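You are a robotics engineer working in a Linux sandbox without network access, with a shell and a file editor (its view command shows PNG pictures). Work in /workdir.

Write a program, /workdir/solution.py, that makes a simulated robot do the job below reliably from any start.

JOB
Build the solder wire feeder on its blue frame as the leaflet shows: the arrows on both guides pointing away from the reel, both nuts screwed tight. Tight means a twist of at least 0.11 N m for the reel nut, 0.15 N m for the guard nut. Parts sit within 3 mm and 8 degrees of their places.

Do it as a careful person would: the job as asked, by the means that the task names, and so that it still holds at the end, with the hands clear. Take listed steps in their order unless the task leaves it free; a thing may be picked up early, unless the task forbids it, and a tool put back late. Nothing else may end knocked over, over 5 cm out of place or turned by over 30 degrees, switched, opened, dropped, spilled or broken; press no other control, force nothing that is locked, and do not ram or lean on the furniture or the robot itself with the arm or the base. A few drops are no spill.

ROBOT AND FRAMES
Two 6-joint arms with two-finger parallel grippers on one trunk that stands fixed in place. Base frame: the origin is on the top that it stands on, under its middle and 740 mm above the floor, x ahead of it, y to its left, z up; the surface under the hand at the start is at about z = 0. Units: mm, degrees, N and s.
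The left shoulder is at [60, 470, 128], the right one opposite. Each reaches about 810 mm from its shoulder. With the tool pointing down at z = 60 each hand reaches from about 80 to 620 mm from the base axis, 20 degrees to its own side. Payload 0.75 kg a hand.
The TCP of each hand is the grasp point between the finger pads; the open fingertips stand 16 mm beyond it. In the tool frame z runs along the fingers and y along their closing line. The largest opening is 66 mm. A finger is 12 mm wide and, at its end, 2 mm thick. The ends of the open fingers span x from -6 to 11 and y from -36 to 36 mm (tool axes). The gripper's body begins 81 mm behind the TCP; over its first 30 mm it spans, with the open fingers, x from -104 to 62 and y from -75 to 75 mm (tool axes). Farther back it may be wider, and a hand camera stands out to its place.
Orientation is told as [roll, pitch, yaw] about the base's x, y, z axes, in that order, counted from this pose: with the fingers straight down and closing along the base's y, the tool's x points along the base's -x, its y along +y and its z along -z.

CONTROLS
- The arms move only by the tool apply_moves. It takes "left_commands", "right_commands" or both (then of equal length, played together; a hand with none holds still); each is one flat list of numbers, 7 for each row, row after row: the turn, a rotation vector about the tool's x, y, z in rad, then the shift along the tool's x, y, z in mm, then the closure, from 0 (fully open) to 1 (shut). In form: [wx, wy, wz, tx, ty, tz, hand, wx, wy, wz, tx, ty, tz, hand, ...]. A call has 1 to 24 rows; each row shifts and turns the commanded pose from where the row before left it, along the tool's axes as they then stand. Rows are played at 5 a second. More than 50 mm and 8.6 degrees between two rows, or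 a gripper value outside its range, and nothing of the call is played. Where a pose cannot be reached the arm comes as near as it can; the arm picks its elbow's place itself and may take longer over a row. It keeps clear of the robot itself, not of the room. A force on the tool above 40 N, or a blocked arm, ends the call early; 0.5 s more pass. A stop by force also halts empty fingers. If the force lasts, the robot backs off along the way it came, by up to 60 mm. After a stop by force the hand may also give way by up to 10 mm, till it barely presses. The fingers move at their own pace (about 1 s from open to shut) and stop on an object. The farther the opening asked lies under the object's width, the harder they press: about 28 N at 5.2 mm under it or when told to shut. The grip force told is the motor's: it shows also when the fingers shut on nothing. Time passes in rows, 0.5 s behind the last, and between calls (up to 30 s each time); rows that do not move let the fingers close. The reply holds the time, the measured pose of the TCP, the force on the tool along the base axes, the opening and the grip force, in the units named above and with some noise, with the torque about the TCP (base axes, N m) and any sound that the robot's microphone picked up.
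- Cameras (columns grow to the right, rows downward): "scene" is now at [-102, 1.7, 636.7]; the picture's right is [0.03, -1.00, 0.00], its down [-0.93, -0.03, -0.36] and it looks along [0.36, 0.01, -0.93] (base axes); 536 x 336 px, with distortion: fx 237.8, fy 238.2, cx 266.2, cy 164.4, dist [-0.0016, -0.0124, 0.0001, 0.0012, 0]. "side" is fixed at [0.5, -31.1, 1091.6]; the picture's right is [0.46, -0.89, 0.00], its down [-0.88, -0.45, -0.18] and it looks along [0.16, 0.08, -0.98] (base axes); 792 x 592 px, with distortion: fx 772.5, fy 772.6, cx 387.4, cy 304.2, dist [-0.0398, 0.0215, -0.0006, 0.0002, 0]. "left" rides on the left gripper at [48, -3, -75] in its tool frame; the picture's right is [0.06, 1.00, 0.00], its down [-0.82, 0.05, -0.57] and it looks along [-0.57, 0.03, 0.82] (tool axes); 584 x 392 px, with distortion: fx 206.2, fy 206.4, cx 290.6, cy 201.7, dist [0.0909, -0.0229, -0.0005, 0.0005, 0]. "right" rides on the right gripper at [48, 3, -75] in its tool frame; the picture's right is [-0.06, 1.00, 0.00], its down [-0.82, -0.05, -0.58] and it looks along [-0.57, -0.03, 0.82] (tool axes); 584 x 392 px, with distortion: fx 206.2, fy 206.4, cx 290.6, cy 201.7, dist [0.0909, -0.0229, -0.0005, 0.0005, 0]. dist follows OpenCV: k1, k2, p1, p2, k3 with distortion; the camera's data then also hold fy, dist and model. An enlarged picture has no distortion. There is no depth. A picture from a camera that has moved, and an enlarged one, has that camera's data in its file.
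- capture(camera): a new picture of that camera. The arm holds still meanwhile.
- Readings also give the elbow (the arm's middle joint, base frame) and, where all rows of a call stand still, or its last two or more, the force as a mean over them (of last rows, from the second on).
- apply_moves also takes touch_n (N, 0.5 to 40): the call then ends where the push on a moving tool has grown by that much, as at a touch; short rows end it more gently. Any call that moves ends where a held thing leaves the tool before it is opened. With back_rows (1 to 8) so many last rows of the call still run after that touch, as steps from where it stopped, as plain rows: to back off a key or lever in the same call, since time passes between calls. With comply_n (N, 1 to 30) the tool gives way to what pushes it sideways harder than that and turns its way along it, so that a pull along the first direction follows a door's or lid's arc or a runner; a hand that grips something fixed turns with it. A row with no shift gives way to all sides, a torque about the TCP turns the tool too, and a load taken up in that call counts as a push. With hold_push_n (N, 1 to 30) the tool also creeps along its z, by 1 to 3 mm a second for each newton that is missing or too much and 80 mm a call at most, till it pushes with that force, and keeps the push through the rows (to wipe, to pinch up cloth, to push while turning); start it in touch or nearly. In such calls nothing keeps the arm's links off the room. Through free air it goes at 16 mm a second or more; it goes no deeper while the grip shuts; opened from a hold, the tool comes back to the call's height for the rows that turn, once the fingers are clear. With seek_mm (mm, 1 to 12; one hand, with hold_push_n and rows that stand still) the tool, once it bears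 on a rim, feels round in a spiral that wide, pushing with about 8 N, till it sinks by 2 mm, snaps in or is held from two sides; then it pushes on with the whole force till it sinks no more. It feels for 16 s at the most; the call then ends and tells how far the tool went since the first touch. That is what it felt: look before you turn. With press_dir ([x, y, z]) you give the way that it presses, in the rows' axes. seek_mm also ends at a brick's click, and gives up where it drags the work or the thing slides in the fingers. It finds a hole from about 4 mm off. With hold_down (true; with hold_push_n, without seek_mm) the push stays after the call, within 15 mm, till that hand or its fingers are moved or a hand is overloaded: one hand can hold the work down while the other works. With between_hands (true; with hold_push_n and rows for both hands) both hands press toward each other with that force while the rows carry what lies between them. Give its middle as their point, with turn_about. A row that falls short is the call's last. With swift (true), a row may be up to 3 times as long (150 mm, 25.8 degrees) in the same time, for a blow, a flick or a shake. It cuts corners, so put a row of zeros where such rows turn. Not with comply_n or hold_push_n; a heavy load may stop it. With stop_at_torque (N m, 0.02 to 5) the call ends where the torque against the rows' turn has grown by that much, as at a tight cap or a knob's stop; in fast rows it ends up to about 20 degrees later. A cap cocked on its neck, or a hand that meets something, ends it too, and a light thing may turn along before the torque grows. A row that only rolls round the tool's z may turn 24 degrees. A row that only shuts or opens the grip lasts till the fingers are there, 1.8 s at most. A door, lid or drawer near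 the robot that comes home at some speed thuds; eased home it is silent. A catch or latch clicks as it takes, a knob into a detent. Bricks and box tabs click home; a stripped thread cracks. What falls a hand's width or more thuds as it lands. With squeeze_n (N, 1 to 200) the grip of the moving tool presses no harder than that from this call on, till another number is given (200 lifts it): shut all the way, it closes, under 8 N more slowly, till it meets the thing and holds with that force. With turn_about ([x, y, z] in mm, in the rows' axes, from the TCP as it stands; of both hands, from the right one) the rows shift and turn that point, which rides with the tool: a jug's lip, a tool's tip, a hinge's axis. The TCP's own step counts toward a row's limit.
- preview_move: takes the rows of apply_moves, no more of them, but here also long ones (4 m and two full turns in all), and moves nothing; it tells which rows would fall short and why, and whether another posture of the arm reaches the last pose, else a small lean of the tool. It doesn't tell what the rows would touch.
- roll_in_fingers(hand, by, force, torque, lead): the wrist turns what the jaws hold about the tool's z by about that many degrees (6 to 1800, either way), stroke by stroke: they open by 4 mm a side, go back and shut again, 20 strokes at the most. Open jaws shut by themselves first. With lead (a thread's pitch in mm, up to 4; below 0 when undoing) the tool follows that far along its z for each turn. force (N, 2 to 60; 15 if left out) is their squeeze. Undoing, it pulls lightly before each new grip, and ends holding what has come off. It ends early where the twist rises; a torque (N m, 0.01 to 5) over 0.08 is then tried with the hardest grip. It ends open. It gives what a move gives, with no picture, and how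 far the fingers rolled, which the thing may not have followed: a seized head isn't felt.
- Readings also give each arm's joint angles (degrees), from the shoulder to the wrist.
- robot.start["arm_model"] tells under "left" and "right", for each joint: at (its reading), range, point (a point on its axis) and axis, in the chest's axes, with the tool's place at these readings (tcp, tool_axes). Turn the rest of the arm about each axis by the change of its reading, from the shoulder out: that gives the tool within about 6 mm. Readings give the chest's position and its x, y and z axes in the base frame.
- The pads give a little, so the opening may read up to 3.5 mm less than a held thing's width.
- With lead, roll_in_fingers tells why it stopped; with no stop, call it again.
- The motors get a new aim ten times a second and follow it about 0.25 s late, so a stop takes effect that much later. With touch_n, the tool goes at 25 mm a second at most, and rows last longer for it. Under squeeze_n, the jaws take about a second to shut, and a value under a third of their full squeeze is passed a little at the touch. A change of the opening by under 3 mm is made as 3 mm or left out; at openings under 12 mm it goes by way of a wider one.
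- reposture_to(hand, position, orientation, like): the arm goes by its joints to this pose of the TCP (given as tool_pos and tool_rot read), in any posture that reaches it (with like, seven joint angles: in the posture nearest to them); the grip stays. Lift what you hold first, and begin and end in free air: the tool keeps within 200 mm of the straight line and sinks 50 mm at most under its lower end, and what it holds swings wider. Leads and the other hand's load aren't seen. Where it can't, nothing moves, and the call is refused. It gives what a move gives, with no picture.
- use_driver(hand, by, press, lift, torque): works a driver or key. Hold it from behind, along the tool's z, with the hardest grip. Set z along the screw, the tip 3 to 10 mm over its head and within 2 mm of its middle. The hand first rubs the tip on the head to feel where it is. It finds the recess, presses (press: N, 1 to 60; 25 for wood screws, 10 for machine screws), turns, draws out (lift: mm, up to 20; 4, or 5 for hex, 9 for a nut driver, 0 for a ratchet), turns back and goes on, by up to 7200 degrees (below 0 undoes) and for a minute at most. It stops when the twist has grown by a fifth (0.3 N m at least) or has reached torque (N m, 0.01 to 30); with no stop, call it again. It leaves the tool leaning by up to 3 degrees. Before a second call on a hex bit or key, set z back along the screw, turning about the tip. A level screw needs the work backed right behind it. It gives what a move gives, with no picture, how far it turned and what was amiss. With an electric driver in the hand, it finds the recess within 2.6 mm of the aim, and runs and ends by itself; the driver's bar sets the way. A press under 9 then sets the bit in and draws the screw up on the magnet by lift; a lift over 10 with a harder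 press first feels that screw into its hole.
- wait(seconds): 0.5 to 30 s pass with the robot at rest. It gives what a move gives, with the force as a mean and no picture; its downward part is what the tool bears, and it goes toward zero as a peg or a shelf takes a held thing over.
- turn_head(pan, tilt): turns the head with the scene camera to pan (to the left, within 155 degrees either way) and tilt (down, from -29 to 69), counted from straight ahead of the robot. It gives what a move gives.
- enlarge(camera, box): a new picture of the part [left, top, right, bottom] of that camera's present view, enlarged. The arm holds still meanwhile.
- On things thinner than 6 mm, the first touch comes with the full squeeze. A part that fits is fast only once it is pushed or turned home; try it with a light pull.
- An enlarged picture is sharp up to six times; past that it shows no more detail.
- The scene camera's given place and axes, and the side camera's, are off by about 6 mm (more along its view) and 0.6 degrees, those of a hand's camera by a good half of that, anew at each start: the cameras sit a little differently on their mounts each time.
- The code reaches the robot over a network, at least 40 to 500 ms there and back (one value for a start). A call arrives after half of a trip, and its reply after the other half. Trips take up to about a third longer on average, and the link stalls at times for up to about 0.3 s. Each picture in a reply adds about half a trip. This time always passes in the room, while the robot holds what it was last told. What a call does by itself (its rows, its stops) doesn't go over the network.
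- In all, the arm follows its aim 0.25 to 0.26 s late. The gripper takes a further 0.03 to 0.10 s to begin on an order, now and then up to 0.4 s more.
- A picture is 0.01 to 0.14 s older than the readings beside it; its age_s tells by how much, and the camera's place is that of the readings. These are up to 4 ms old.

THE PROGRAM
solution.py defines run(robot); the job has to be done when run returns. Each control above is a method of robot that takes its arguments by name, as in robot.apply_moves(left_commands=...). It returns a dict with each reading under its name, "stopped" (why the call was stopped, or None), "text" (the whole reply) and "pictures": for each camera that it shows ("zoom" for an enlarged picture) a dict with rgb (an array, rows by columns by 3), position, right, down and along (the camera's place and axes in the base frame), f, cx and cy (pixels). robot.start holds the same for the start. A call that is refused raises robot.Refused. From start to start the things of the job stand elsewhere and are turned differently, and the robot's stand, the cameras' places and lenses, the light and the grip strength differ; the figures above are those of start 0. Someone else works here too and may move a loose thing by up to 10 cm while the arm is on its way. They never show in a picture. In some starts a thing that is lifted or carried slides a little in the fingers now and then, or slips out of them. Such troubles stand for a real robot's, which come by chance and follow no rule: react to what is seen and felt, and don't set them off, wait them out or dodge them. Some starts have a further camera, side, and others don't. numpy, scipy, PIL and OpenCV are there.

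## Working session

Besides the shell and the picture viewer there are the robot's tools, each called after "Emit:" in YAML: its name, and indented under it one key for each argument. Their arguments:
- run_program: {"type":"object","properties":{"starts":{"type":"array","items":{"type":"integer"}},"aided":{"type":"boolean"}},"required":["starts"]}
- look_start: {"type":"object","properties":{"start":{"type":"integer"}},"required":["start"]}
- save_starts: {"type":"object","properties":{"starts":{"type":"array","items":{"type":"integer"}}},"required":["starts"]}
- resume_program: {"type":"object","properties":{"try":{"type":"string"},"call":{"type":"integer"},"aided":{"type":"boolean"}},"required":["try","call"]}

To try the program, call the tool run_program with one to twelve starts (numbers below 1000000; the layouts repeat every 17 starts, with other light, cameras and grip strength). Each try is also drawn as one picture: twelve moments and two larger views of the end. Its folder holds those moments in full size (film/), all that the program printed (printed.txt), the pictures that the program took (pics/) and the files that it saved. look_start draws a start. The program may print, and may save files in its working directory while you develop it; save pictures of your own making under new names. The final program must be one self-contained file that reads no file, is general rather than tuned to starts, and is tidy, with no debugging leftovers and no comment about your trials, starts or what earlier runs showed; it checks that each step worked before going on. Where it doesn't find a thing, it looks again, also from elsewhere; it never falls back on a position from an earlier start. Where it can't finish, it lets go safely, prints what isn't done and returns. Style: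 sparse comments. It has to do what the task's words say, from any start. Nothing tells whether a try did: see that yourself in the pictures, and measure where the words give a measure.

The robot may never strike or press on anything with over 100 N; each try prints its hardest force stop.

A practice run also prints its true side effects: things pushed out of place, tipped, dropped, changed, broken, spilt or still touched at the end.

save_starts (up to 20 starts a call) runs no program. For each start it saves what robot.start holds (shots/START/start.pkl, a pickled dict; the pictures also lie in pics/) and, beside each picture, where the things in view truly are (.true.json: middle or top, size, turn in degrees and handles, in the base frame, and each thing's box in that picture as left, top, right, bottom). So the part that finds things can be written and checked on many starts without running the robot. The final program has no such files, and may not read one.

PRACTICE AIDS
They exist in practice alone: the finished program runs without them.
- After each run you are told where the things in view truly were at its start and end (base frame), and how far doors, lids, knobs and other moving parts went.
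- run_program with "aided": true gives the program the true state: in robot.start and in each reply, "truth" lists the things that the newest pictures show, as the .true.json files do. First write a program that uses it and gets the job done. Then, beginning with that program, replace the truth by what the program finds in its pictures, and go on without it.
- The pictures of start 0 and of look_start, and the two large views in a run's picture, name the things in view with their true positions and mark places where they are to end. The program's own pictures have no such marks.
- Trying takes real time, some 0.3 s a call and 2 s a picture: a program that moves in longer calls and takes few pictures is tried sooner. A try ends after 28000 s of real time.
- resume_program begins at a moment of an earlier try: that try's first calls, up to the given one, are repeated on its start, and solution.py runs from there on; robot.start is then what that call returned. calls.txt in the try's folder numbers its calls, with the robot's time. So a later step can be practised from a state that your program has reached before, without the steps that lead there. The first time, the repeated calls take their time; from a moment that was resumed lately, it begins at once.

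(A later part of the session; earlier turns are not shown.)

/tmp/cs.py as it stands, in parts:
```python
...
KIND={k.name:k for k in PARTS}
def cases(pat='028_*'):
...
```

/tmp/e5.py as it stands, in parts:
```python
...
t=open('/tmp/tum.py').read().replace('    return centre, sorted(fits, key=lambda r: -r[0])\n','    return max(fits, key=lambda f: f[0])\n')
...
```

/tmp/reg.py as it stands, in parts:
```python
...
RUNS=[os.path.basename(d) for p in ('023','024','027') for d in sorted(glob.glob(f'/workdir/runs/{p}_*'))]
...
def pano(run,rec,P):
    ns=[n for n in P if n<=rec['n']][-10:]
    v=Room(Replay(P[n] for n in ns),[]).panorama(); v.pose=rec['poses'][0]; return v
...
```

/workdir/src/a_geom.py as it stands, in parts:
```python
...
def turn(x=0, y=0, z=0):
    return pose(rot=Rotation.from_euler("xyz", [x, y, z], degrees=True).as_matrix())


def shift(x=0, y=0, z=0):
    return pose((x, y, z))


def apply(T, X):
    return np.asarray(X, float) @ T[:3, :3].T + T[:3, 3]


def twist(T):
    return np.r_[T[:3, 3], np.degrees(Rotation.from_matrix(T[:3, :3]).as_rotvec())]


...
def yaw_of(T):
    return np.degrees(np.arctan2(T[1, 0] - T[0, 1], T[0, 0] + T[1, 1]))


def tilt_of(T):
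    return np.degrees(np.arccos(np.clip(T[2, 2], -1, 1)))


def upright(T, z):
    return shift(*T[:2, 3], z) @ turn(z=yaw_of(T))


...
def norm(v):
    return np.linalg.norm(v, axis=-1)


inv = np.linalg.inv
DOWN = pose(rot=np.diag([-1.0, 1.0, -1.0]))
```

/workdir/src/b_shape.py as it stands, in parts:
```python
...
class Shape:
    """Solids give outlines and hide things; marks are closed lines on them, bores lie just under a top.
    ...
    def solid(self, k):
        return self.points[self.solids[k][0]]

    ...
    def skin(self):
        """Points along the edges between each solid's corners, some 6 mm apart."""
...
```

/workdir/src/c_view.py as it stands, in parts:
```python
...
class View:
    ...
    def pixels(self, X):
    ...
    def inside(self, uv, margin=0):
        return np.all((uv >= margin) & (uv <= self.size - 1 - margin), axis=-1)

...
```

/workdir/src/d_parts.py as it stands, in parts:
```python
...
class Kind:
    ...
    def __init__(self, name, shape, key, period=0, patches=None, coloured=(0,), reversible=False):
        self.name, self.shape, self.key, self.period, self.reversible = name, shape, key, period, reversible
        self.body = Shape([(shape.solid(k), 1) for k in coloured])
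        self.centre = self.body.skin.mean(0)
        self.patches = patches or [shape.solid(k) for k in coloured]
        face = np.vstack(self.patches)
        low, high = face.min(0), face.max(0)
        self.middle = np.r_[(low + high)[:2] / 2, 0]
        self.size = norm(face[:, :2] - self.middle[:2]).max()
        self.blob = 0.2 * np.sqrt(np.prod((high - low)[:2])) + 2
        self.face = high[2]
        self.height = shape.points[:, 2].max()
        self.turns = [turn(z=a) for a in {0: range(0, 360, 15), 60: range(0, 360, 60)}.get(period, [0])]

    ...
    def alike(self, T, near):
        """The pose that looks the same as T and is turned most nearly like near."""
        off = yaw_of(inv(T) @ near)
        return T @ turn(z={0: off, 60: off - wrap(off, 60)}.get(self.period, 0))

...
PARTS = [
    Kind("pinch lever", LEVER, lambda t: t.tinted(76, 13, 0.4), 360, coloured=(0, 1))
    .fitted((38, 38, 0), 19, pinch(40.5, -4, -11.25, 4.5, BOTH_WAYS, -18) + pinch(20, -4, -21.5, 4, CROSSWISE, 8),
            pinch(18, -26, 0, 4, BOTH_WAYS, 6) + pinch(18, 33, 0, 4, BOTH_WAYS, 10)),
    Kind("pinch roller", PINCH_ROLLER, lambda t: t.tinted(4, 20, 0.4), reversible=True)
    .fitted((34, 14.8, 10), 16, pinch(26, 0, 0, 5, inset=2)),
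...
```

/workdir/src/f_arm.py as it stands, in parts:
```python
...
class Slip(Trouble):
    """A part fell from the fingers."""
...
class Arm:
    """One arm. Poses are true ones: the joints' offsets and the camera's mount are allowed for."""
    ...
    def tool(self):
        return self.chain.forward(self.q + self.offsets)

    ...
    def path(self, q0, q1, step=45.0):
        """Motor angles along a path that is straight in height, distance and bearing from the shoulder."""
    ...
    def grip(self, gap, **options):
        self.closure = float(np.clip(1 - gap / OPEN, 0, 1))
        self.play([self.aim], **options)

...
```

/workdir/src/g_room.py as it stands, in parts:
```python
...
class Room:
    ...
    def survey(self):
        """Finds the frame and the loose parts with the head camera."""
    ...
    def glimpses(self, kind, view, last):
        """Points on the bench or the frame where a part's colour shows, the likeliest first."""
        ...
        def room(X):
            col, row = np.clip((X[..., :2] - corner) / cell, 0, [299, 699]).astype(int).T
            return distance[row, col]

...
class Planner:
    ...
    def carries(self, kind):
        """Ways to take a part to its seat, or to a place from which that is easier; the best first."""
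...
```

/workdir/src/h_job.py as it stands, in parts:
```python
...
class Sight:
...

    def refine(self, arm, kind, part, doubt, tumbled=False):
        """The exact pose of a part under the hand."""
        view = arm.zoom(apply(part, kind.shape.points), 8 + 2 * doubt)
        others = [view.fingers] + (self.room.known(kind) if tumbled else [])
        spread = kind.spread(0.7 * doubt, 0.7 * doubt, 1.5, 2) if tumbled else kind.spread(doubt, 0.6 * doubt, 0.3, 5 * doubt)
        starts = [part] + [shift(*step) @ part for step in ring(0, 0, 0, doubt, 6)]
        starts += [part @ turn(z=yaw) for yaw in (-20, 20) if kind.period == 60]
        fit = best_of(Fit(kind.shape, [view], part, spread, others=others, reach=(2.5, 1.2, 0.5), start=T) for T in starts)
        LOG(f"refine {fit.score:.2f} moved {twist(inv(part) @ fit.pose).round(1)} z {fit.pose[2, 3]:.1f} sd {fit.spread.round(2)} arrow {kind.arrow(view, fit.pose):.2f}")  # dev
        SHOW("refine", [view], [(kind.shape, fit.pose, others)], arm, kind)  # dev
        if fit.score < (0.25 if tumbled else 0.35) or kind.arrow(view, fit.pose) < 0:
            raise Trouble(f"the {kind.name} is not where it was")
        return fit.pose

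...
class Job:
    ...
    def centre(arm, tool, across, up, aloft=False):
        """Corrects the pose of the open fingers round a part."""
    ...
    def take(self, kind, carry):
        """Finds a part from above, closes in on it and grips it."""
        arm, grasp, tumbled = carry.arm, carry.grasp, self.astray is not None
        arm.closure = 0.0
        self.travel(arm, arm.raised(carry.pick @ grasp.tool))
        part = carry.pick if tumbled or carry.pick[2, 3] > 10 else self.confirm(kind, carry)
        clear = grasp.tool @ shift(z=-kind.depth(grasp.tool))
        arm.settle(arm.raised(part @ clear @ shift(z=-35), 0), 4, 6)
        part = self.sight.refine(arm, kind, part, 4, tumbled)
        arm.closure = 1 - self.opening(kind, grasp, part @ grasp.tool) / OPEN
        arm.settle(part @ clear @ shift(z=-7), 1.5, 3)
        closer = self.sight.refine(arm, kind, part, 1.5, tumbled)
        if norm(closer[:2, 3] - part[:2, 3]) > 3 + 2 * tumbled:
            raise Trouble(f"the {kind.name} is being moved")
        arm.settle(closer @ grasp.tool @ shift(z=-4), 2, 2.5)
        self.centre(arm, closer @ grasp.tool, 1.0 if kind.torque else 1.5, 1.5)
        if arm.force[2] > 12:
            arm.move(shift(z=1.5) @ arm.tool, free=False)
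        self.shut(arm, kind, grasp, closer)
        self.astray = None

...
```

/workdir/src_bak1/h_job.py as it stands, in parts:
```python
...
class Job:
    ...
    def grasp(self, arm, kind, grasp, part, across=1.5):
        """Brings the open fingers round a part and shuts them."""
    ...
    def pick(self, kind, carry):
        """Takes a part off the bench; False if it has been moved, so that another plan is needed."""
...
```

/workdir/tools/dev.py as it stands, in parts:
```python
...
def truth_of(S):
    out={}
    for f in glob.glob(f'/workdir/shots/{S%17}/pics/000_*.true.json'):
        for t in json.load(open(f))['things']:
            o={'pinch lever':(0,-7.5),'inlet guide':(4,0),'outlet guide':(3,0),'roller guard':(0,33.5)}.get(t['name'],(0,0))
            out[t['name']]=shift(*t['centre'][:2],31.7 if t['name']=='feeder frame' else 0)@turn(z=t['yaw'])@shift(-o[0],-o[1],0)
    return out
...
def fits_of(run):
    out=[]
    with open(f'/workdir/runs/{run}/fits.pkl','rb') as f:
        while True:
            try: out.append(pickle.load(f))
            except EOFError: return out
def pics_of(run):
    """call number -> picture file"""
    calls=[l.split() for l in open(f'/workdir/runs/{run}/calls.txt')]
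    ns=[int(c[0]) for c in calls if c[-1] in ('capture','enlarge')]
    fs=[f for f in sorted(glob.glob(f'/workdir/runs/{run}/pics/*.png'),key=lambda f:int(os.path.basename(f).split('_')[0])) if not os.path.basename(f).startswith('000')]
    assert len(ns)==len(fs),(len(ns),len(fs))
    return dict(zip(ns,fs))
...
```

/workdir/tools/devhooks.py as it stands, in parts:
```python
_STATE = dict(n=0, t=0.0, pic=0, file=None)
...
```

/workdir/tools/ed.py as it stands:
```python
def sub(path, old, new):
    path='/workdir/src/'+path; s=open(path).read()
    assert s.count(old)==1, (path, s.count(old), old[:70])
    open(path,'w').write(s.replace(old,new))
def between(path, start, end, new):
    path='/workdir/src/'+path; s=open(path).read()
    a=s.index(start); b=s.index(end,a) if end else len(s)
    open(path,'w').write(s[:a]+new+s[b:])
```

```bash
cd /workdir; cat /tmp/smoke.py; echo ------; cat /tmp/cs.py; echo ------; cat /tmp/reg.py; echo -----; cat tools/dev.py; echo ----; cat exp/drop1.py; echo ----; cat tools/build.py
```

```text
exec(open('/workdir/tools/dev.py').read())
def LOG(*a): print(*a)
def SHOW(*a): pass
class R:
    def preview_move(s,**k): return {}
for S in (9,0):
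    r=R(); r.start=pickle.load(open(f'/workdir/shots/{S}/start.pkl','rb'))
    job=Job(r); room=job.room; t=truth_of(S); room.frame=t['feeder frame']; room.loose={k:t[k.name] for k in PARTS}
    v=View(r.start['pictures']['scene']); t0=time.time()
    print('frame',[(round(q,2),T[:3,3].round()) for q,T in search(BASE,Tones(v),np.array([250,0,PLATE_Z]),720,allowed=room.on_bench)[:1]],time.time()-t0)
    for k in PARTS:
        for n in range(3):
            c=next(job.planner.carries(k)); a=c.arm
            a.q=a.joints_for(shift(z=20)@c.pick@c.grasp.tool); a.load=k; a.held=inv(c.grasp.tool); a.gap=c.grasp.width
            p=job.planner.route(a,a.joints_for(a.raised(c.put@c.grasp.tool)))
            if c.final: break
            room.loose[k]=c.put; a.load=None
        if k.torque:
            a.q=a.joints_for(c.put@c.grasp.tool); a.aim=a.tool; print(S,k.name,a.hand); job.sweep(a,k)
        a.load=None; del room.loose[k]; room.seated.append(k)
import pickle
f=open('/workdir/runs/024_start6/fits.pkl','rb'); recs=[]
try:
    while 1: recs.append(pickle.load(f))
except EOFError: pass
rec=[x for x in recs if x['n']==432][0]
v=loadview('/workdir/runs/024_start6/pics/432_right.png') if os.path.exists('/workdir/runs/024_start6/pics/432_right.png') else None
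print(sorted(glob.glob('/workdir/runs/024_start6/pics/*right.png'))[20:40] if v is None else '')
for p in sorted(glob.glob('/workdir/runs/024_start6/pics/4[0-9][0-9]_right.png')):
    v=loadview(p)
    if norm(v.pose[:3,3]-rec['poses'][0][:3,3])<15:
        v.pose=rec['poses'][0]; cov=[(fingers(66),rec['tool'],1.5)]
        t0=time.time(); fs=search(PARTS[5],Tones(v,hidden_by(v,cov)),rec['T'][0][:3,3]*[1,1,0],130,cov); print(p,[(round(q,2),T[:3,3].round()) for q,T in fs[:2]],time.time()-t0)
------
exec(open('/workdir/tools/dev.py').read())
KIND={k.name:k for k in PARTS}
def cases(pat='028_*'):
    for d in sorted(glob.glob(f'/workdir/runs/{pat}')):
        if not os.path.exists(d+'/cases.pkl'): continue
        for i,c in enumerate(pickle.load(open(d+'/cases.pkl','rb'))):
            vs=[]
            for dd in c['views']:
                v=View.__new__(View); v.__dict__.update(dd); v.rgb=v.rgb.astype(np.float32); v.smooth=cv2.GaussianBlur(v.rgb,(0,0),0.7)
                v.fingers=(fingers(v.fingers[0]),v.tool,1.5); vs.append(v)
            c['views']=vs; c['id']=d.split('start')[1]+'.'+str(i); c['k']=KIND[c['kind']]
            yield c
------
exec(open('/workdir/tools/dev.py').read())
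RUNS=[os.path.basename(d) for p in ('023','024','027') for d in sorted(glob.glob(f'/workdir/runs/{p}_*'))]
class Replay:
    def __init__(s,files): s.files=list(files)
    def capture(s,camera): return {'pictures':{camera:loadpic(s.files.pop(0))}}
    def enlarge(s,camera,box): return {'pictures':{'zoom':loadpic(s.files.pop(0))}}
def pano(run,rec,P):
    ns=[n for n in P if n<=rec['n']][-10:]
    v=Room(Replay(P[n] for n in ns),[]).panorama(); v.pose=rec['poses'][0]; return v
def spots(name):
    for run in RUNS:
        try: P=pics_of(run)
        except AssertionError: continue
        recs=fits_of(run)
        for i,rec in enumerate(recs):
            if rec['tag']=='spot' and rec['kind']==name:
                nxt=recs[i+1] if i+1<len(recs) and recs[i+1]['tag']=='refine' else None
                v=views_of(run,rec,P)[0]; v.fingers=(fingers(round(rec['gap'])),rec['tool'],1.5)
                yield run,rec,v,(nxt['T'][0] if nxt else None)
-----
import sys,json,pickle,glob,os,time
sys.path.insert(0,'/workdir/tools')
for _f in sorted(glob.glob('/workdir/src/*.py')):
    exec(compile(open(_f).read(),_f,'exec'))
from PIL import Image
from mont import mont
np.set_printoptions(precision=2,suppress=True,linewidth=170)
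def loadpic(path):
    path=path.replace('.png','')
    d=json.load(open(path+'.json')); d['rgb']=np.array(Image.open(path+'.png').convert('RGB')); return d
def loadview(path):
    v=View(loadpic(path)); v.name=path; return v
def draw(view,items,scale=2,crop=None):
    im=cv2.resize(view.rgb.astype(np.uint8),None,fx=scale,fy=scale,interpolation=cv2.INTER_CUBIC)
    for it in items:
        shape,T=it[:2]; oth=it[2] if len(it)>2 else ()
        t=Trace(shape,T,view,oth,spacing=3.0)
        for (u,v),s in zip(t.uv,t.solid):
            cv2.circle(im,(int(((u+.5)*scale-.5)*16),int(((v+.5)*scale-.5)*16)),12,(0,255,0) if s>=0 else (255,0,255),-1,cv2.LINE_AA,4)
    if crop is not None: im=im[int(crop[1]*scale):int(crop[3]*scale),int(crop[0]*scale):int(crop[2]*scale)]
    return im
import importlib.util as _iu
class _PM: pass
pm={k:v for k,v in globals().items() if not k.startswith('__')}
exec(open('/workdir/tools/pmodels.py').read(),pm)
def mount_of(hand):
    s=1 if hand=='left' else -1
    R=np.array([[.06*s,.998,0],[-.817,.049*s,-.575],[-.574,.035*s,.818]]).T
    return pose((48,-3*s,-75),Rotation.from_matrix(R).as_matrix())
def bundle(model,P,free,groups,sched=(2,1.2,.8,.6,.5,.5),psig=3.0,verbose=True):
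    """groups: dicts views,T,others,(spread,axes,prior)"""
    P=dict(P);P0=dict(P);nf=len(free)
    pts=lambda P: np.vstack([v for grp in model(P) for v,_ in grp])
    for mm in sched:
        sh=Shape(*model(P)); V0=sh.points
        dV=np.array([(pts({**P,k:P[k]+.01})-V0)/.01 for k in free]) if nf else np.zeros((0,)+V0.shape)
        for g in groups:
            g['tr']=[t for t in (Trace(sh,g['T'],v,g.get('others',())) for v in g['views']) if len(t.uv)>3]
            for t in g['tr']:
                t.reach=float(np.clip(mm*np.median(t.px_per_mm),2,40)); t.search(t.reach*1.5)
                t.dl=dV[:,t.i]*(1-t.t[:,None])+dV[:,t.j]*t.t[:,None]
        for narrow in (.7,.5,.35):
            n=nf+6*len(groups);H=np.zeros((n,n));b=np.zeros(n)
            H[:nf,:nf]=np.eye(nf)/psig**2; b[:nf]=[(P0[k]-P[k])/psig**2 for k in free]
            for gi,g in enumerate(groups):
                ix=np.r_[np.arange(nf),nf+6*gi+np.arange(6)]
                g.setdefault('prior',g['T'].copy()); A=g['prior']
                S=1/np.square(np.array(g.get('spread',[20,20,20,10,10,10.])))
                H[ix[nf:],ix[nf:]]+=S; b[ix[nf:]]-=S*twist(inv(A)@g['T'])
                for t in g['tr']:
                    gap,merit=t.match(g['T'],max(t.reach*narrow,.8))
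                    Jp=t.jacobian(g['T'],g['T'])
                    J=np.c_[np.einsum('knc,nc->nk',t.dl,Jp[:,:3]),Jp]
                    w=.25*merit*t.weight/(.3**2+(.12*t.px_per_mm)**2)
                    H[np.ix_(ix,ix)]+=J.T@(J*w[:,None]); b[ix]+=J.T@(w*gap)
            d=np.linalg.solve(H,b)
            for k,x in zip(free,d): P[k]+=x
            for gi,g in enumerate(groups):
                g['T']=g['T']@untwist(d[nf+6*gi:nf+6*gi+6])
                for t in g['tr']: t.local=t.local+np.einsum('k,knc->nc',d[:nf],t.dl)
    sd=np.sqrt(np.diag(np.linalg.inv(H)))
    if verbose: print(' '.join(f'{k}={P[k]:.2f}({s:.2f})' for k,s in zip(free,sd)))
    return P
def truth_of(S):
    out={}
    for f in glob.glob(f'/workdir/shots/{S%17}/pics/000_*.true.json'):
        for t in json.load(open(f))['things']:
            o={'pinch lever':(0,-7.5),'inlet guide':(4,0),'outlet guide':(3,0),'roller guard':(0,33.5)}.get(t['name'],(0,0))
            out[t['name']]=shift(*t['centre'][:2],31.7 if t['name']=='feeder frame' else 0)@turn(z=t['yaw'])@shift(-o[0],-o[1],0)
    return out
def LOG(*a): print(*a)
def SHOW(*a): pass
def fits_of(run):
    out=[]
    with open(f'/workdir/runs/{run}/fits.pkl','rb') as f:
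        while True:
            try: out.append(pickle.load(f))
            except EOFError: return out
def pics_of(run):
    """call number -> picture file"""
    calls=[l.split() for l in open(f'/workdir/runs/{run}/calls.txt')]
    ns=[int(c[0]) for c in calls if c[-1] in ('capture','enlarge')]
    fs=[f for f in sorted(glob.glob(f'/workdir/runs/{run}/pics/*.png'),key=lambda f:int(os.path.basename(f).split('_')[0])) if not os.path.basename(f).startswith('000')]
    assert len(ns)==len(fs),(len(ns),len(fs))
    return dict(zip(ns,fs))
def views_of(run,rec,P=None):
    P=P or pics_of(run); ns=[n for n in P if n<=rec['n']][-len(rec['poses']):]
    vs=[loadview(P[n]) for n in ns]
    for v,T in zip(vs,rec['poses']): v.read=v.pose; v.pose=T; v.tool=rec['tool']
    return vs
----

def drop(job, arm, kind, lean, rng, on_frame):
    room = job.room
    for _ in range(400):
        on_frame = on_frame and _ < 100
        if on_frame:
            p = apply(room.frame, [rng.uniform(-30, 70), rng.uniform(-30, 35), 0])[:2]
        else:
            p = rng.uniform([120, -330], [380, 330])
            if room.free_space(kind)(p[None])[0] < 55: continue
        out = p - arm.shoulder[:2]
        if not 270 < norm(out) < 600 and not on_frame: continue
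        b = np.degrees(np.arctan2(out[1], out[0])) + rng.uniform(-30, 30)
        T = shift(*p, 150) @ turn(z=b) @ turn(y=-lean) @ turn(z=rng.uniform(0, 360)) @ DOWN
        up = arm.joints_for(shift(*p, 150) @ turn(z=yaw_of(T @ DOWN)) @ DOWN)
        if up is None: continue
        q = arm.joints_for(T, up + arm.offsets)
        if q is not None and clearance(T, arm.gap, room.obstacles(kind)) > 15 and np.abs(q - up).max() < 120: break
    else:
        raise Trouble('no drop place')
    arm.follow(job.planner.route(arm, up))
    arm.follow(arm.path(arm.q, q))
    if lean: arm.move(shift(z=-min(clearance(T, arm.gap, room.obstacles(kind)) - 15, rng.uniform(0, 70))) @ T)
    point = (arm.tool @ arm.held)[:3, 3]
    arm.load = None
    arm.grip(66)
    arm.follow(arm.path(arm.q, up))
    return point

def run(robot):
    import pickle, zlib
    seed = zlib.crc32(np.asarray(robot.start['pictures']['scene']['rgb']).tobytes())
    robot = TAP(robot)
    job = Job(robot); room = job.room; rng = np.random.default_rng(seed)
    for arm in job.arms: arm.reposture(arm.read[:3, 3] + [-20, 30 * arm.side, 25])
    job.park(); room.survey()
    for arm in sorted(job.arms, key=lambda arm: norm(arm.shoulder - room.frame[:3, 3])): job.calibrate(arm)
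    cases = []
    for k in rng.permutation(10)[:6]:
        kind = PARTS[k]
        try:
            LOG('=====', kind.name)
            if kind not in room.loose: continue
            carry = job.choose(kind); arm = carry.arm
            job.take(kind, carry); job.lift(arm)
            on_frame = rng.random() < 0.45
            lean = 0 if on_frame or rng.random() < 0.2 else rng.uniform(45, 85)
            point = drop(job, arm, kind, lean, rng, on_frame)
            del room.loose[kind]
            job.travel(arm, job.planner.vantage(arm, [*point[:2], 0], 210, 0))
            wide = arm.look()
            t = [t for t in robot.capture(camera='scene')['truth'] + robot.capture(camera=arm.hand)['truth'] if t['name'] == kind.name]
            LOG('dropped', on_frame, round(lean), point.round(), t[:1])
            if not t: continue
            c = np.array(t[0]['centre'], float); room.loose[kind] = shift(*c[:2], 0)
            guess = c + rng.normal(0, 6, 3)
            views = []
            for roll in (-110, 0, 110):
                job.travel(arm, job.planner.vantage(arm, guess, 120, roll, slant=0.6))
                arm.play([arm.aim])
                views.append(arm.zoom(ring(*guess, kind.size), 40))
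            for v in [wide] + views: v.rgb = v.rgb.astype(np.uint8); v.smooth = None; v.fingers = (round(arm.gap), v.tool)
            cases.append(dict(kind=kind.name, point=point, lean=lean, truth=t[0], guess=guess, views=[v.__dict__ for v in [wide] + views], frame=room.frame, loose={k.name: T for k, T in room.loose.items()}, leaflet=room.leaflet))
            pickle.dump(cases, open('cases.pkl', 'wb'))
        except (Trouble, robot.Refused) as e:
            LOG('TROUBLE', e)
            try: job.let_go()
            except Trouble as e: LOG('TROUBLE2', e)
    job.park()
----
import sys,glob
s=''.join(open(f).read() for f in sorted(glob.glob('/workdir/src/*.py')))
if 'final' in sys.argv: s=''.join(l for l in s.splitlines(True) if not l.rstrip().endswith('# dev'))
else: s+=open('/workdir/tools/devhooks.py').read()+''.join(open(f).read() for f in sys.argv[1:])
compile(s,'solution.py','exec'); open('/workdir/solution.py','w').write(s); print(len(s.splitlines()),'lines')
```

```bash
cd /workdir; cat tools/devhooks.py; python3 - <<'E'
import sys; sys.path.insert(0,'/workdir/tools')
from ed import *
s=open('src/h_job.py').read()
s=s.replace("doubt, tumbled=False)","doubt, askew=False)").replace("if tumbled else","if askew else").replace("arm, grasp, tumbled = carry.arm","arm, grasp, askew = carry.arm").replace("if tumbled or carry","if askew or carry").replace("part, 4, tumbled)","part, 4, askew)").replace("part, 1.5, tumbled)","part, 1.5, askew)").replace("3 + 2 * tumbled","3 + 2 * askew")
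open('src/h_job.py','w').write(s)
E
grep -n "tumbled\|askew" src/h_job.py; time python3 /tmp/smoke.py
```

```text
_STATE = dict(n=0, t=0.0, pic=0, file=None)
def LOG(*a):
    if _STATE['file'] is None:
        _STATE['file'] = open('log.txt', 'w'); np.set_printoptions(suppress=True, linewidth=250)
    print(f"[{_STATE['n']:3d} {_STATE['t']:4.0f}]", *a, file=_STATE['file'], flush=True)
def SHOW(tag, views, items, arm=None, kind=None):
    import pickle
    _STATE['pic'] += 1
    out = []
    for view in views:
        im = view.rgb.astype(np.uint8).copy()
        for shape, T, others in items:
            t = Trace(shape, T, view, others, spacing=5.0)
            for (u, v), s in zip(t.uv, t.solid):
                cv2.circle(im, (int(u * 16), int(v * 16)), 10, (0, 255, 0) if s >= 0 else (255, 0, 255), -1, cv2.LINE_AA, 4)
        out.append(im)
    out = [cv2.resize(o, out[0].shape[1::-1]) for o in out]
    cv2.imwrite(f"v{_STATE['n']:03d}_{tag}.jpg", np.hstack(out)[..., ::-1])
    with open('fits.pkl', 'ab') as f:
        pickle.dump(dict(n=_STATE['n'], tag=tag, poses=[v.pose for v in views], f=[v.f[0] for v in views], tool=getattr(views[0], 'tool', None), T=[i[1] for i in items], gap=arm and arm.gap, hand=arm and arm.hand, kind=kind and kind.name), f)
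class TAP:
    def __init__(s, robot): s._r = robot; s.start = robot.start; s.Refused = robot.Refused
    def __getattr__(s, name):
        def call(**k):
            _STATE['n'] += 1
            if _STATE['n'] > 1700: raise s.Refused('out of practice time')
            r = getattr(s._r, name)(**k); _STATE['t'] = r.get('time_s', _STATE['t'])
            if 'left_finger_gap' in r: _STATE['gap'] = (r['left_finger_gap'], r['right_finger_gap'])
            return r
        return call
93:    def refine(self, arm, kind, part, doubt, askew=False):
96:        others = [view.fingers] + (self.room.known(kind) if askew else [])
97:        spread = kind.spread(0.7 * doubt, 0.7 * doubt, 1.5, 2) if askew else kind.spread(doubt, 0.6 * doubt, 0.3, 5 * doubt)
103:        if fit.score < (0.25 if askew else 0.35) or kind.arrow(view, fit.pose) < 0:
257:        arm, grasp, askew = carry.arm, carry.grasp, self.astray is not None
260:        part = carry.pick if askew or carry.pick[2, 3] > 10 else self.confirm(kind, carry)
263:        part = self.sight.refine(arm, kind, part, 4, askew)
266:        closer = self.sight.refine(arm, kind, part, 1.5, askew)
267:        if norm(closer[:2, 3] - part[:2, 3]) > 3 + 2 * askew:
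464:        quality, T = tumbled(kind, views, point, self.room.known(kind), self.room.headroom)
frame [(np.float64(0.88), array([171.,  -6.,  29.]))] 1.5380632877349854
9 guard nut right
sweep [-157.  153.] 113
9 reel nut left
sweep [124. 154.] 124
sweep [114. 154.] 124
sweep [-156.  154.] 124
frame [(np.float64(0.84), array([169.,  30.,  43.]))] 1.7017030715942383
0 guard nut right
sweep [-154.  156.] -64
0 reel nut left
sweep [-158.  152.] -128
[]
/workdir/runs/024_start6/pics/469_right.png [(np.float64(0.78), array([ 403., -250.,   -2.])), (np.float64(0.78), array([ 403., -250.,   -2.]))] 0.9223167896270752
real	0m12.749s
user	0m12.227s
sys	0m0.281s
```

```bash
cd /workdir; python3 - <<'E'
import pickle
for f in ('/tmp/tum0.pkl','/tmp/tum1.pkl'):
    d=pickle.load(open(f,'rb')); print(type(d),len(d)); x=d[0] if isinstance(d,list) else list(d.items())[0]; print(x)
E
ls /tmp/c*.py /tmp/r*.py; cat /tmp/c7.py; cat /tmp/r4.py
```

```text
<class 'dict'> 25
('1.0', array([[-9.18548860e-01, -3.95228799e-01,  7.88599358e-03,
         2.58352176e+02],
       [-3.95211569e-01,  9.18582667e-01,  3.70131366e-03,
         3.20076727e+01],
       [-8.70680277e-03,  2.83201549e-04, -9.99962055e-01,
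         4.44053095e+01],
       [ 0.00000000e+00,  0.00000000e+00,  0.00000000e+00,
         1.00000000e+00]]))
<class 'dict'> 25
('1.1', array([[ 1.64249490e-01,  3.49743363e-01, -9.22334909e-01,
         3.97699604e+02],
       [ 4.96544270e-01,  7.78614741e-01,  3.83670267e-01,
        -2.88082794e+01],
       [ 8.52329686e-01, -5.20997760e-01, -4.57759890e-02,
         1.51848519e+01],
       [ 0.00000000e+00,  0.00000000e+00,  0.00000000e+00,
         1.00000000e+00]]))
/tmp/c1.py
/tmp/c2.py
/tmp/c3.py
/tmp/c4.py
/tmp/c5.py
/tmp/c6.py
/tmp/c7.py
/tmp/c8.py
/tmp/cs.py
/tmp/r1.py
/tmp/r2.py
/tmp/r3.py
/tmp/r4.py
/tmp/reg.py
exec(open('/tmp/cs.py').read()); exec(open('/tmp/tum.py').read())
def LOG(*a): pass
class A:
    def __init__(s,y): s.shoulder=np.array([60.,y,128])
for i,c in enumerate(cases()):
    if i%2!=int(sys.argv[1]): continue
    k=c['k']; room=Room(None,[A(470),A(-470)]); room.frame=c['frame']; room.leaflet=c['leaflet']; room.loose={KIND[n]:T for n,T in c['loose'].items() if n!=k.name}
    a=A(0); a.look=lambda: c['views'][0]; s=Sight(room); tr=np.array(c['truth']['centre'])
    fs=s.finds(a,k,c['point']*[1,1,0],190); pts=[]
    for q,T in fs:
        p=apply(T,k.body.skin.mean(0))
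        if room.on_bench(p[:2]) and all(norm(p-o)>k.size+10 for _,o in pts): pts.append((q,p))
    v=c['views'][0]
    print(c['id'],k.name,c['truth']['tilt'],'z',tr[2],'away',round(norm((tr-c['point'])[:2])),'vis',v.inside(v.pixels(tr)),[(round(float(q),2),round(norm(p-tr))) for q,p in pts[:4]],flush=True)
exec(open('/tmp/reg.py').read())
both=[rect(-38, 38, -9, 9, 14), GUARD.solid(1)]
mk=lambda w,p: Kind("roller guard", GUARD, lambda t: np.maximum(t.tinted(45, 22, 0.2, 1.0), w * t.bright()), 360,p)
KS=[mk(0.3,both),mk(0.3,[GUARD.solid(1)]),mk(0.45,[GUARD.solid(1)])]
class A:
    def __init__(s,y): s.shoulder=np.array([60.,y,128])
def res(fs,k,ref):
    ok=lambda T: norm((T-ref)[:2,3])<22 and abs(yaw_of(inv(ref)@k.alike(T,ref)))<20
    return ' '.join(f'{next((q for q,T in fs if c(T)),0):.2f}' for c in (ok,lambda T: not ok(T)))
if sys.argv[1]=='a':
  for run in RUNS:
    S=int(run.split('start')[1]); tr=truth_of(S); P=pics_of(run); rec=[r for r in fits_of(run) if r['tag']=='survey'][0]
    v=pano(run,rec,P); room=Room(None,[A(470),A(-470)]); room.leaflet=find_leaflet(v)[1]
    built=[(FRAME,tr['feeder frame'],3)]; tones=Tones(v,hidden_by(v,built))
    print(run,*[res(search(k,tones,np.array([250.,0,0]),720,built,room.on_bench),k,tr['roller guard']) for k in KS],sep=' | ',flush=True)
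else:
  for run,rec,v,T in spots('roller guard'):
    S=int(run.split('start')[1]); tr=truth_of(S)['roller guard']
    ref=T if T is not None else tr
    cov=[v.fingers]; tones=Tones(v,hidden_by(v,cov))
    print(run,rec['n'],*[res(search(k,tones,ref[:3,3]*[1,1,0]+[5,-5,0],130,cov),k,ref) for k in KS],sep=' | ',flush=True)
```

```bash
cd /workdir; python3 - <<'E'
import sys; sys.path.insert(0,'/workdir/tools')
from ed import *
sub('d_parts.py',"""        self.body = Shape([(shape.solid(k), 1) for k in coloured])
        self.centre = self.body.skin.mean(0)
        self.patches = patches or [shape.solid(k) for k in coloured]
""","""        solids = [shape.solid(k) for k in coloured]
        self.body = Shape([(solid, 1) for solid in solids])
        self.centre = np.average([solid.mean(0) for solid in solids], 0, [ConvexHull(solid).volume for solid in solids])
        self.patches = patches or solids
""")
E
cat > /tmp/c9.py <<'E'
exec(open('/tmp/cs.py').read())
def LOG(*a): pass
class R:
    def preview_move(s,**k): return {}
TUM={**pickle.load(open('/tmp/tum0.pkl','rb')),**pickle.load(open('/tmp/tum1.pkl','rb'))}
if sys.argv[1]=='0': print({k.name:k.centre.round(1) for k in PARTS})
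for i,c in enumerate(cases()):
    if i%2!=int(sys.argv[1]): continue
    S=int(c['id'].split('.')[0]); r=R(); r.start=pickle.load(open(f'/workdir/shots/{S}/start.pkl','rb'))
    job=Job(r); room=job.room; k=c['k']
    room.frame=c['frame']; room.leaflet=c['leaflet']; room.loose={KIND[n]:T for n,T in c['loose'].items() if n!=k.name}
    tr=np.array(c['truth']['centre']); v=c['views'][0]
    t0=time.time(); g=room.glimpses(k,v,c['point'][:2]); t1=time.time()
    T=TUM[c['id']]
    if k.reversible and tilt_of(T)>90: T=T@shift(z=k.height)@turn(x=180)
    if tilt_of(T)<8 and T[2,3]<8: T=upright(T,0)
    room.loose[k]=T; out=[]
    for n in range(4):
        t2=time.time(); cr=next(job.planner.carries(k),None); dt=time.time()-t2
        if cr is None: out.append(f'NONE {dt:.0f}s'); break
        out.append(f"{cr.arm.hand[0]} w{cr.grasp.width:.0f} lean {tilt_of(cr.pick@cr.grasp.tool@DOWN):.0f}>{tilt_of(cr.put@cr.grasp.tool@DOWN):.0f} tilt>{tilt_of(cr.put):.0f} c{cr.cost:.0f} {dt:.0f}s")
        if cr.final: break
        room.loose[k]=cr.put
    print(c['id'],k.name[:12],f'tilt {tilt_of(T):.0f} z {tr[2]:.0f} vis {int(v.inside(v.pixels(tr)))}','gl',[round(norm(p-tr)) for p in g[:3]],'|',' | '.join(out),flush=True)
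E
(python3 /tmp/c9.py 0 > /tmp/o0 2>&1 & python3 /tmp/c9.py 1 > /tmp/o1 2>&1; wait); cat /tmp/o0 /tmp/o1 | sort
```

```text
1.0 cork brake d tilt 0 z 38 vis 1 gl [10, 166, 567] | l w42 lean 0>0 tilt>0 c17 0s
1.1 outlet guide tilt 93 z 18 vis 0 gl [] | NONE 0s
1.2 guard nut tilt 90 z 45 vis 1 gl [3] | l w25 lean 43>40 tilt>10 c106 3s | l w25 lean 10>0 tilt>0 c8 0s
1.3 roller guard tilt 135 z 65 vis 1 gl [38, 330] | l w18 lean 10>40 tilt>90 c232 2s | l w18 lean 40>40 tilt>10 c33 3s | l w18 lean 10>0 tilt>0 c13 0s
1.4 pinch roller tilt 0 z 8 vis 1 gl [11, 520, 665] | r w26 lean 22>22 tilt>0 c28 4s | l w26 lean 0>0 tilt>0 c9 0s
10.0 inlet guide tilt 0 z 46 vis 1 gl [9, 10, 76] | l w30 lean 0>0 tilt>0 c21 0s
10.1 pinch roller tilt 90 z 45 vis 1 gl [2] | r w26 lean 40>40 tilt>10 c42 3s | r w26 lean 10>0 tilt>0 c15 0s
10.2 drive roller tilt 0 z 8 vis 1 gl [13, 446, 626] | l w26 lean 0>0 tilt>0 c101 2s
10.3 pinch lever tilt 3 z 57 vis 1 gl [15] | l w40 lean 3>0 tilt>0 c14 0s
11.0 inlet guide tilt 67 z 52 vis 1 gl [13, 234, 306] | l w16 lean 27>40 tilt>0 c38 3s | l w30 lean 0>0 tilt>0 c11 0s
11.1 wire reel tilt 85 z 27 vis 1 gl [45, 630] | l w54 lean 37>40 tilt>10 c37 3s | l w54 lean 10>0 tilt>0 c5 0s
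11.2 roller guard tilt 0 z 7 vis 0 gl [31, 37, 333] | l w18 lean 0>0 tilt>0 c19 0s
11.3 outlet guide tilt 90 z 47 vis 0 gl [] | l w16 lean 40>40 tilt>10 c42 3s | l w30 lean 10>0 tilt>0 c10 0s
11.4 pinch roller tilt 0 z 40 vis 1 gl [8, 568, 592] | l w26 lean 0>0 tilt>0 c13 0s
11.5 guard nut tilt 149 z 47 vis 1 gl [5, 667, 708] | l w25 lean 19>40 tilt>90 c122 6s | l w25 lean 33>40 tilt>20 c48 3s | l w25 lean 20>0 tilt>0 c7 6s
13.0 inlet guide tilt 90 z 12 vis 0 gl [315, 279, 286] | NONE 0s
13.1 cork brake d tilt 0 z 6 vis 1 gl [6] | l w42 lean 0>0 tilt>0 c11 0s
13.2 drive roller tilt 26 z 45 vis 1 gl [3, 556, 640] | l w26 lean 22>30 tilt>0 c45 7s | l w26 lean 0>0 tilt>0 c13 0s
14.0 cork brake d tilt 0 z 6 vis 1 gl [7, 809] | l w42 lean 0>0 tilt>0 c13 0s
14.1 guard nut tilt 90 z 45 vis 1 gl [6, 160, 200] | r w25 lean 23>40 tilt>30 c73 3s | r w25 lean 30>0 tilt>0 c7 4s
14.2 inlet guide tilt 77 z 46 vis 1 gl [11, 6, 322] | r w30 lean 27>40 tilt>10 c36 3s | r w30 lean 10>0 tilt>0 c14 0s
14.3 reel nut tilt 39 z 14 vis 1 gl [4, 144, 131] | l w33 lean 39>0 tilt>0 c12 4s
14.4 outlet guide tilt 69 z 51 vis 1 gl [15, 6, 694] | r w16 lean 39>30 tilt>0 c33 3s | r w30 lean 0>0 tilt>0 c11 0s
2.0 roller guard tilt 22 z 49 vis 0 gl [26, 202, 449] | l w18 lean 22>0 tilt>0 c16 4s
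2.1 guard nut tilt 178 z 42 vis 1 gl [6] | r w25 lean 42>40 tilt>100 c129 7s | r w25 lean 30>40 tilt>30 c54 3s | r w25 lean 20>10 tilt>0 c17 4s | r w25 lean 0>0 tilt>0 c7 0s
2.2 outlet guide tilt 0 z 46 vis 1 gl [7, 13] | l w16 lean 0>0 tilt>0 c27 5s | l w30 lean 0>0 tilt>0 c10 0s
2.3 pinch roller tilt 90 z 13 vis 1 gl [8, 316, 253] | l w26 lean 34>40 tilt>20 c96 3s | l w26 lean 10>30 tilt>0 c21 7s | l w26 lean 0>0 tilt>0 c8 0s
2.4 pinch lever tilt 25 z 33 vis 1 gl [24, 511, 103] | r w40 lean 25>0 tilt>0 c2 6s | r w40 lean 0>0 tilt>0 c12 2s | r w20 lean 0>0 tilt>0 c25 0s
3.0 wire reel tilt 0 z 18 vis 0 gl [702] | l w54 lean 0>0 tilt>0 c13 3s | r w54 lean 0>0 tilt>0 c6 0s
4.0 wire reel tilt 0 z 18 vis 1 gl [9, 399] | l w54 lean 0>0 tilt>0 c7 0s
4.1 drive roller tilt 0 z 8 vis 1 gl [4, 114, 554] | r w26 lean 0>0 tilt>0 c14 0s
4.2 pinch lever tilt 0 z 13 vis 1 gl [4, 359, 315] | l w18 lean 0>0 tilt>0 c26 3s | l w40 lean 0>0 tilt>0 c7 0s
4.3 guard nut tilt 178 z 10 vis 0 gl [154, 189, 187] | r w25 lean 40>40 tilt>100 c130 4s | r w25 lean 10>40 tilt>50 c83 3s | r w25 lean 20>30 tilt>0 c18 4s | r w25 lean 0>0 tilt>0 c8 0s
5.0 guard nut tilt 90 z 13 vis 1 gl [263, 281] | r w25 lean 40>40 tilt>90 c214 2s | l w25 lean 30>40 tilt>20 c47 3s | l w25 lean 20>0 tilt>0 c8 5s
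5.1 outlet guide tilt 0 z 46 vis 1 gl [8, 8] | l w30 lean 0>0 tilt>0 c14 0s
5.2 drive roller tilt 0 z 8 vis 1 gl [4, 344, 571] | r w26 lean 22>22 tilt>0 c29 2s | l w26 lean 0>0 tilt>0 c13 0s
5.3 pinch roller tilt 90 z 45 vis 1 gl [4] | l w26 lean 40>40 tilt>10 c40 3s | l w26 lean 10>0 tilt>0 c10 0s
5.4 wire reel tilt 0 z 18 vis 1 gl [14] | l w54 lean 0>0 tilt>0 c6 0s
6.0 cork brake d tilt 0 z 6 vis 1 gl [10, 502, 735] | l w42 lean 0>0 tilt>0 c10 0s
6.1 inlet guide tilt 91 z 15 vis 1 gl [321, 357, 21] | l w16 lean 41>40 tilt>10 c38 3s | l w30 lean 10>0 tilt>0 c16 0s
6.2 reel nut tilt 176 z 10 vis 0 gl [153, 166, 192] | l w33 lean 43>40 tilt>100 c124 4s | l w33 lean 30>40 tilt>30 c51 3s | l w33 lean 30>0 tilt>0 c10 5s
7.0 drive roller tilt 89 z 13 vis 1 gl [621, 242, 280] | l w26 lean 37>40 tilt>20 c66 2s | l w26 lean 20>0 tilt>0 c14 4s
7.1 guard nut tilt 92 z 13 vis 0 gl [542, 539] | r w25 lean 25>40 tilt>70 c122 2s | r w25 lean 38>40 tilt>0 c38 3s | r w25 lean 0>0 tilt>0 c14 0s
7.2 pinch roller tilt 90 z 13 vis 1 gl [11, 627, 673] | r w26 lean 30>40 tilt>20 c42 3s | r w26 lean 20>0 tilt>0 c24 4s
7.3 outlet guide tilt 0 z 14 vis 1 gl [7, 911, 826] | r w30 lean 0>0 tilt>0 c18 0s
8.0 drive roller tilt 0 z 8 vis 0 gl [667, 647, 682] | r w26 lean 0>0 tilt>0 c26 3s | l w26 lean 0>0 tilt>0 c14 0s
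8.1 reel nut tilt 11 z 44 vis 1 gl [11, 835, 739] | l w33 lean 11>0 tilt>0 c10 6s
8.2 pinch lever tilt 0 z 45 vis 1 gl [19, 692, 749] | l w40 lean 0>0 tilt>0 c24 0s
8.3 cork brake d tilt 1 z 48 vis 1 gl [16, 378, 726] | l w42 lean 1>0 tilt>0 c13 0s
8.4 pinch roller tilt 0 z 8 vis 1 gl [12, 503, 656] | l w26 lean 0>0 tilt>0 c16 0s
{'pinch lever': array([-0.7, -3.6,  5.5]), 'pinch roller': array([ 0., -0.,  8.]), 'drive roller': array([-0.,  0.,  8.]), 'inlet guide': array([-0.,  0., 14.]), 'outlet guide': array([-0.,  0., 14.]), 'roller guard': array([ 0. , 42.5,  1.5]), 'guard nut': array([-0. , -0. , 11.5]), 'cork brake disc': array([-0. , -0. ,  5.5]), 'wire reel': array([ 0., -0., 18.]), 'reel nut': array([-0. , -0. , 11.7])}
```

```bash
cd /workdir; cat > /tmp/r5.py <<'E'
exec(open('/tmp/reg.py').read())
def LOG(*a): pass
class A:
    def __init__(s,y): s.shoulder=np.array([60.,y,128])
for run in [r for r in RUNS if r.startswith('027')][int(sys.argv[1])::2]:
    S=int(run.split('start')[1]); tr=truth_of(S); P=pics_of(run); rec=[r for r in fits_of(run) if r['tag']=='survey'][0]
    v=pano(run,rec,P); room=Room(None,[A(470),A(-470)])
    class RB:
        def turn_head(s,**k): pass
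    room.robot=RB(); room.panorama=lambda: v
    t0=time.time(); room.survey(); t1=time.time()
    bad=[(k.name,round(norm((room.loose[k]-tr[k.name])[:2,3])),round(yaw_of(inv(tr[k.name])@k.alike(room.loose[k],tr[k.name])))) if k in room.loose else (k.name,None) for k in PARTS if k not in room.loose or norm((room.loose[k]-tr[k.name])[:2,3])>20 or abs(yaw_of(inv(tr[k.name])@k.alike(room.loose[k],tr[k.name])))>20]
    ranks=[]
    for k in PARTS:
        c=apply(tr[k.name],k.centre); g=room.glimpses(k,v,c[:2]+[40,30])
        ranks.append(next((i for i,p in enumerate(g) if norm((p-c)[:2])<30),None))
    print(run,f'{t1-t0:.0f}s {time.time()-t1:.0f}s frame off',round(norm((room.frame-tr['feeder frame'])[:2,3])),bad,ranks,flush=True)
E
(python3 /tmp/r5.py 0 > /tmp/o0 2>&1 & python3 /tmp/r5.py 1 > /tmp/o1 2>&1; wait); cat /tmp/o0 /tmp/o1 | sort; for r in runs/027_*; do echo -n "$(wc -l < $r/calls.txt) "; done
```

```text
027_start34 14s 11s frame off 9 [('drive roller', 7, -21)] [0, 0, 0, 0, 0, 0, 0, 0, 0, 0]
027_start38 15s 12s frame off 6 [] [0, 0, 0, 0, 0, 0, 0, 0, 0, 0]
027_start39 16s 8s frame off 8 [] [0, 0, 0, 1, 0, 0, 0, 0, None, 0]
027_start41 19s 9s frame off 7 [] [0, 0, 0, 0, 0, 0, 0, 0, 0, 0]
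027_start43 17s 11s frame off 9 [] [0, 0, 0, 0, 0, 0, 0, 0, 0, 0]
027_start44 14s 11s frame off 12 [] [0, 0, 0, 0, 0, 0, 0, 0, 0, 0]
027_start45 15s 8s frame off 11 [] [0, 0, 0, 0, 0, 0, 0, 0, 0, 0]
027_start46 15s 9s frame off 9 [] [0, 0, 0, 1, 0, 0, 0, 0, 0, 0]
027_start47 15s 8s frame off 13 [('pinch lever', 27, -1), ('cork brake disc', 22, 0), ('wire reel', 21, 0), ('reel nut', 23, 0)] [None, 0, 0, 0, 0, None, 0, 0, None, 0]
027_start48 16s 8s frame off 3 [] [0, 0, 0, 0, 0, 0, 0, 0, 0, 0]
027_start49 15s 9s frame off 8 [] [0, 0, 0, 0, 0, 0, 0, 0, 0, 0]
027_start50 14s 8s frame off 6 [] [0, 0, 0, 0, 0, 0, 0, 0, 0, 0]
895 836 1069 941 975 387 871 151 903 850 1011 937 
```

```bash
cd /workdir; cat > exp/inject.py <<'E'

_send, _run = Arm.send, run
_PLAN = {}
def _dropping_send(self, rows, **options):
    kind = self.load
    if kind in _PLAN and not options and all(abs(d[5]) < 9 for d in rows):
        for k, d in enumerate(rows):
            _PLAN[kind] -= norm(d[:3])
            if _PLAN[kind] < 0:
                del _PLAN[kind]
                _send(self, rows[:k + 1])
                LOG('INJECT drop', kind.name, (self.tool @ self.held)[:3, 3].round(), 'frame', twist(inv(_JOB[0].room.frame) @ self.tool @ self.held)[:3].round())
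                self.load = None
                self.grip(self.gap + 8); self.grip(0)
                raise Slip(kind, self.tool[:2, 3])
    return _send(self, rows, **options)
Arm.send = _dropping_send
_JOB = []
_init = Job.__init__
def _job_init(self, robot):
    _init(self, robot); _JOB.append(self)
Job.__init__ = _job_init
def run(robot):
    import zlib
    rng = np.random.default_rng(zlib.crc32(np.asarray(robot.start['pictures']['scene']['rgb']).tobytes()))
    for k in rng.permutation(10)[:4]: _PLAN[PARTS[k]] = rng.uniform(60, 400)
    _STATE['cap'] = 1900
    LOG('victims', {k.name: round(v) for k, v in _PLAN.items()})
    _run(robot)
E
sed -i "s/> 1700: raise/> _STATE.get('cap', 1700): raise/" tools/devhooks.py; python3 tools/build.py exp/inject.py; cat /tmp/s2.py | head -40
```

```text
1953 lines
exec(open('/workdir/tools/dev.py').read())
src=open('/workdir/exp/drop1.py').read(); exec(src[:src.index('def run')])
class R:
    def preview_move(s,**k): return {}
r=R(); S=3; r.start=pickle.load(open(f'/workdir/shots/{S}/start.pkl','rb'))
job=Job(r); room=job.room; t=truth_of(S); room.frame=t['feeder frame']; room.loose={k:t[k.name] for k in PARTS}
rng=np.random.default_rng(0)
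def follow(a):
    def f(path,*x,**k):
        a.q=path[-1]; print('  ',len(path),a.q.round(),a.tool[:3,3].round(),round(tilt_of(a.tool@DOWN))); return True
    return f
for a in job.arms: a.follow=follow(a); a.grip=lambda g:None
for k,lean,f in ((0,0,True),(3,80,False),(6,50,False)):
    k=PARTS[k]; c=next(job.planner.carries(k)); a=c.arm
    a.q=a.joints_for(shift(z=20)@c.pick@c.grasp.tool); a.load=k; a.held=inv(c.grasp.tool); a.gap=c.grasp.width
    p=drop(job,a,k,lean,rng,f); print(p)
    for roll in (-110,0,110): job.travel(a,job.planner.vantage(a,p*[1,1,0],120,roll,slant=.6))
exec(open('/tmp/reg.py').read().split('\n',1)[1])
for run,rec,v,T in spots('drive roller'):
    if run.endswith('43'):
        t=truth_of(43); room.frame=t['feeder frame']; room.loose={k:t[k.name] for k in PARTS}
        a.look=lambda: v
        print(job.sight.spot(a,PARTS[2],t['drive roller'])[:3,3],t['drive roller'][:3,3])
```

```bash
cd /workdir; cat > tools/lint.py <<'E'
import ast,builtins,sys,symtable,numpy as np,cv2,collections,itertools,functools
from scipy.spatial.transform import Rotation
src=open('/workdir/solution.py').read(); tree=ast.parse(src)
top=symtable.symtable(src,'s','exec'); G={s.get_name() for s in top.get_symbols() if s.is_assigned() or s.is_imported() or s.is_namespace()}
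used=set()
def walk(t):
    for s in t.get_symbols():
        if s.is_referenced() and s.is_global():
            used.add(s.get_name())
            if s.get_name() not in G and not hasattr(builtins,s.get_name()): print('undefined',s.get_name(),'in',t.get_name())
        if t.get_type()=='function' and s.is_local() and not s.is_referenced() and s.get_name() not in('_','self','.0') and not any(s.get_name() in [x.get_name() for x in c.get_symbols() if x.is_free()] for c in t.get_children()): print('unused local',s.get_name(),'in',t.get_name())
    for c in t.get_children(): walk(c)
walk(top)
print('unused globals',sorted(G-used-{s.get_name() for s in top.get_symbols() if s.is_referenced()}))
defs={n.name for n in ast.walk(tree) if isinstance(n,ast.FunctionDef)}|{n.attr for n in ast.walk(tree) if isinstance(n,ast.Attribute) and isinstance(n.ctx,ast.Store)}
loads={n.attr for n in ast.walk(tree) if isinstance(n,ast.Attribute) and isinstance(n.ctx,ast.Load)}
ext=set().union(*(dir(o) for o in (np,np.ndarray,np.linalg,cv2,list,dict,str,Rotation,collections,itertools,functools,complex)))
print('unknown attrs',sorted(loads-defs-ext))
names={n.id for n in ast.walk(tree) if isinstance(n,ast.Name)}
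print('unused defs/attrs',sorted(d for d in defs-loads-names if not d.startswith('__')))
print('long lines',[i+1 for i,l in enumerate(src.splitlines()) if len(l)>140 and not l.endswith('# dev')])
E
python3 tools/build.py final; python3 tools/lint.py; python3 tools/build.py exp/inject.py
```

```text
1851 lines
unused local x in lathe
unused local y in lathe
unused local n in lathe
unused local phase in lathe
unused local x0 in block
unused local x1 in block
unused local y0 in block
unused local y1 in block
unused local corner in block
unused local here in jacobian
unused local X in hidden_by
unused local points in finger_pair
unused local gap in finger_pair
unused local gap in finger_outline
unused local angles in leaning
unused local depth in leaning
unused local cost in leaning
unused local width in pinch
unused local x in pinch
unused local y in pinch
unused local tips in pinch
unused local cost in pinch
unused local inset in pinch
unused local p in lambda
unused local allowed in search
unused local rated in search
unused local turns in search
unused local centre in tumbled
unused local best in tumbled
unused local blur in genexpr
unused local T in overlap
unused local tones in survey
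unused local without in parts
unused local frame in mounted
unused local without in mounted
undefined self in top
unused local X in top
undefined without in top
undefined near in top
undefined shape in top
undefined T in top
unused local tool in lambda
unused local part in holds
unused local obstacles in holds
unused local rise in holds
unused local extra in holds
unused local arm in holds
unused local grasp in holds
unused local rest in carries
unused local obstacles in rightings
unused local grasp in rightings
unused local obstacles in settings
unused local others in check
unused local obstacles in sweep
unused local least in sweep
unused globals ['run']
unknown attrs ['Refused', '_replace', 'apply_moves', 'arm', 'capture', 'enlarge', 'equations', 'final', 'pick', 'preview_move', 'reposture_to', 'simplices', 'start', 'turn_head', 'volume', 'width', 'x']
unused defs/attrs ['run']
long lines [713, 1527]
1953 lines
```

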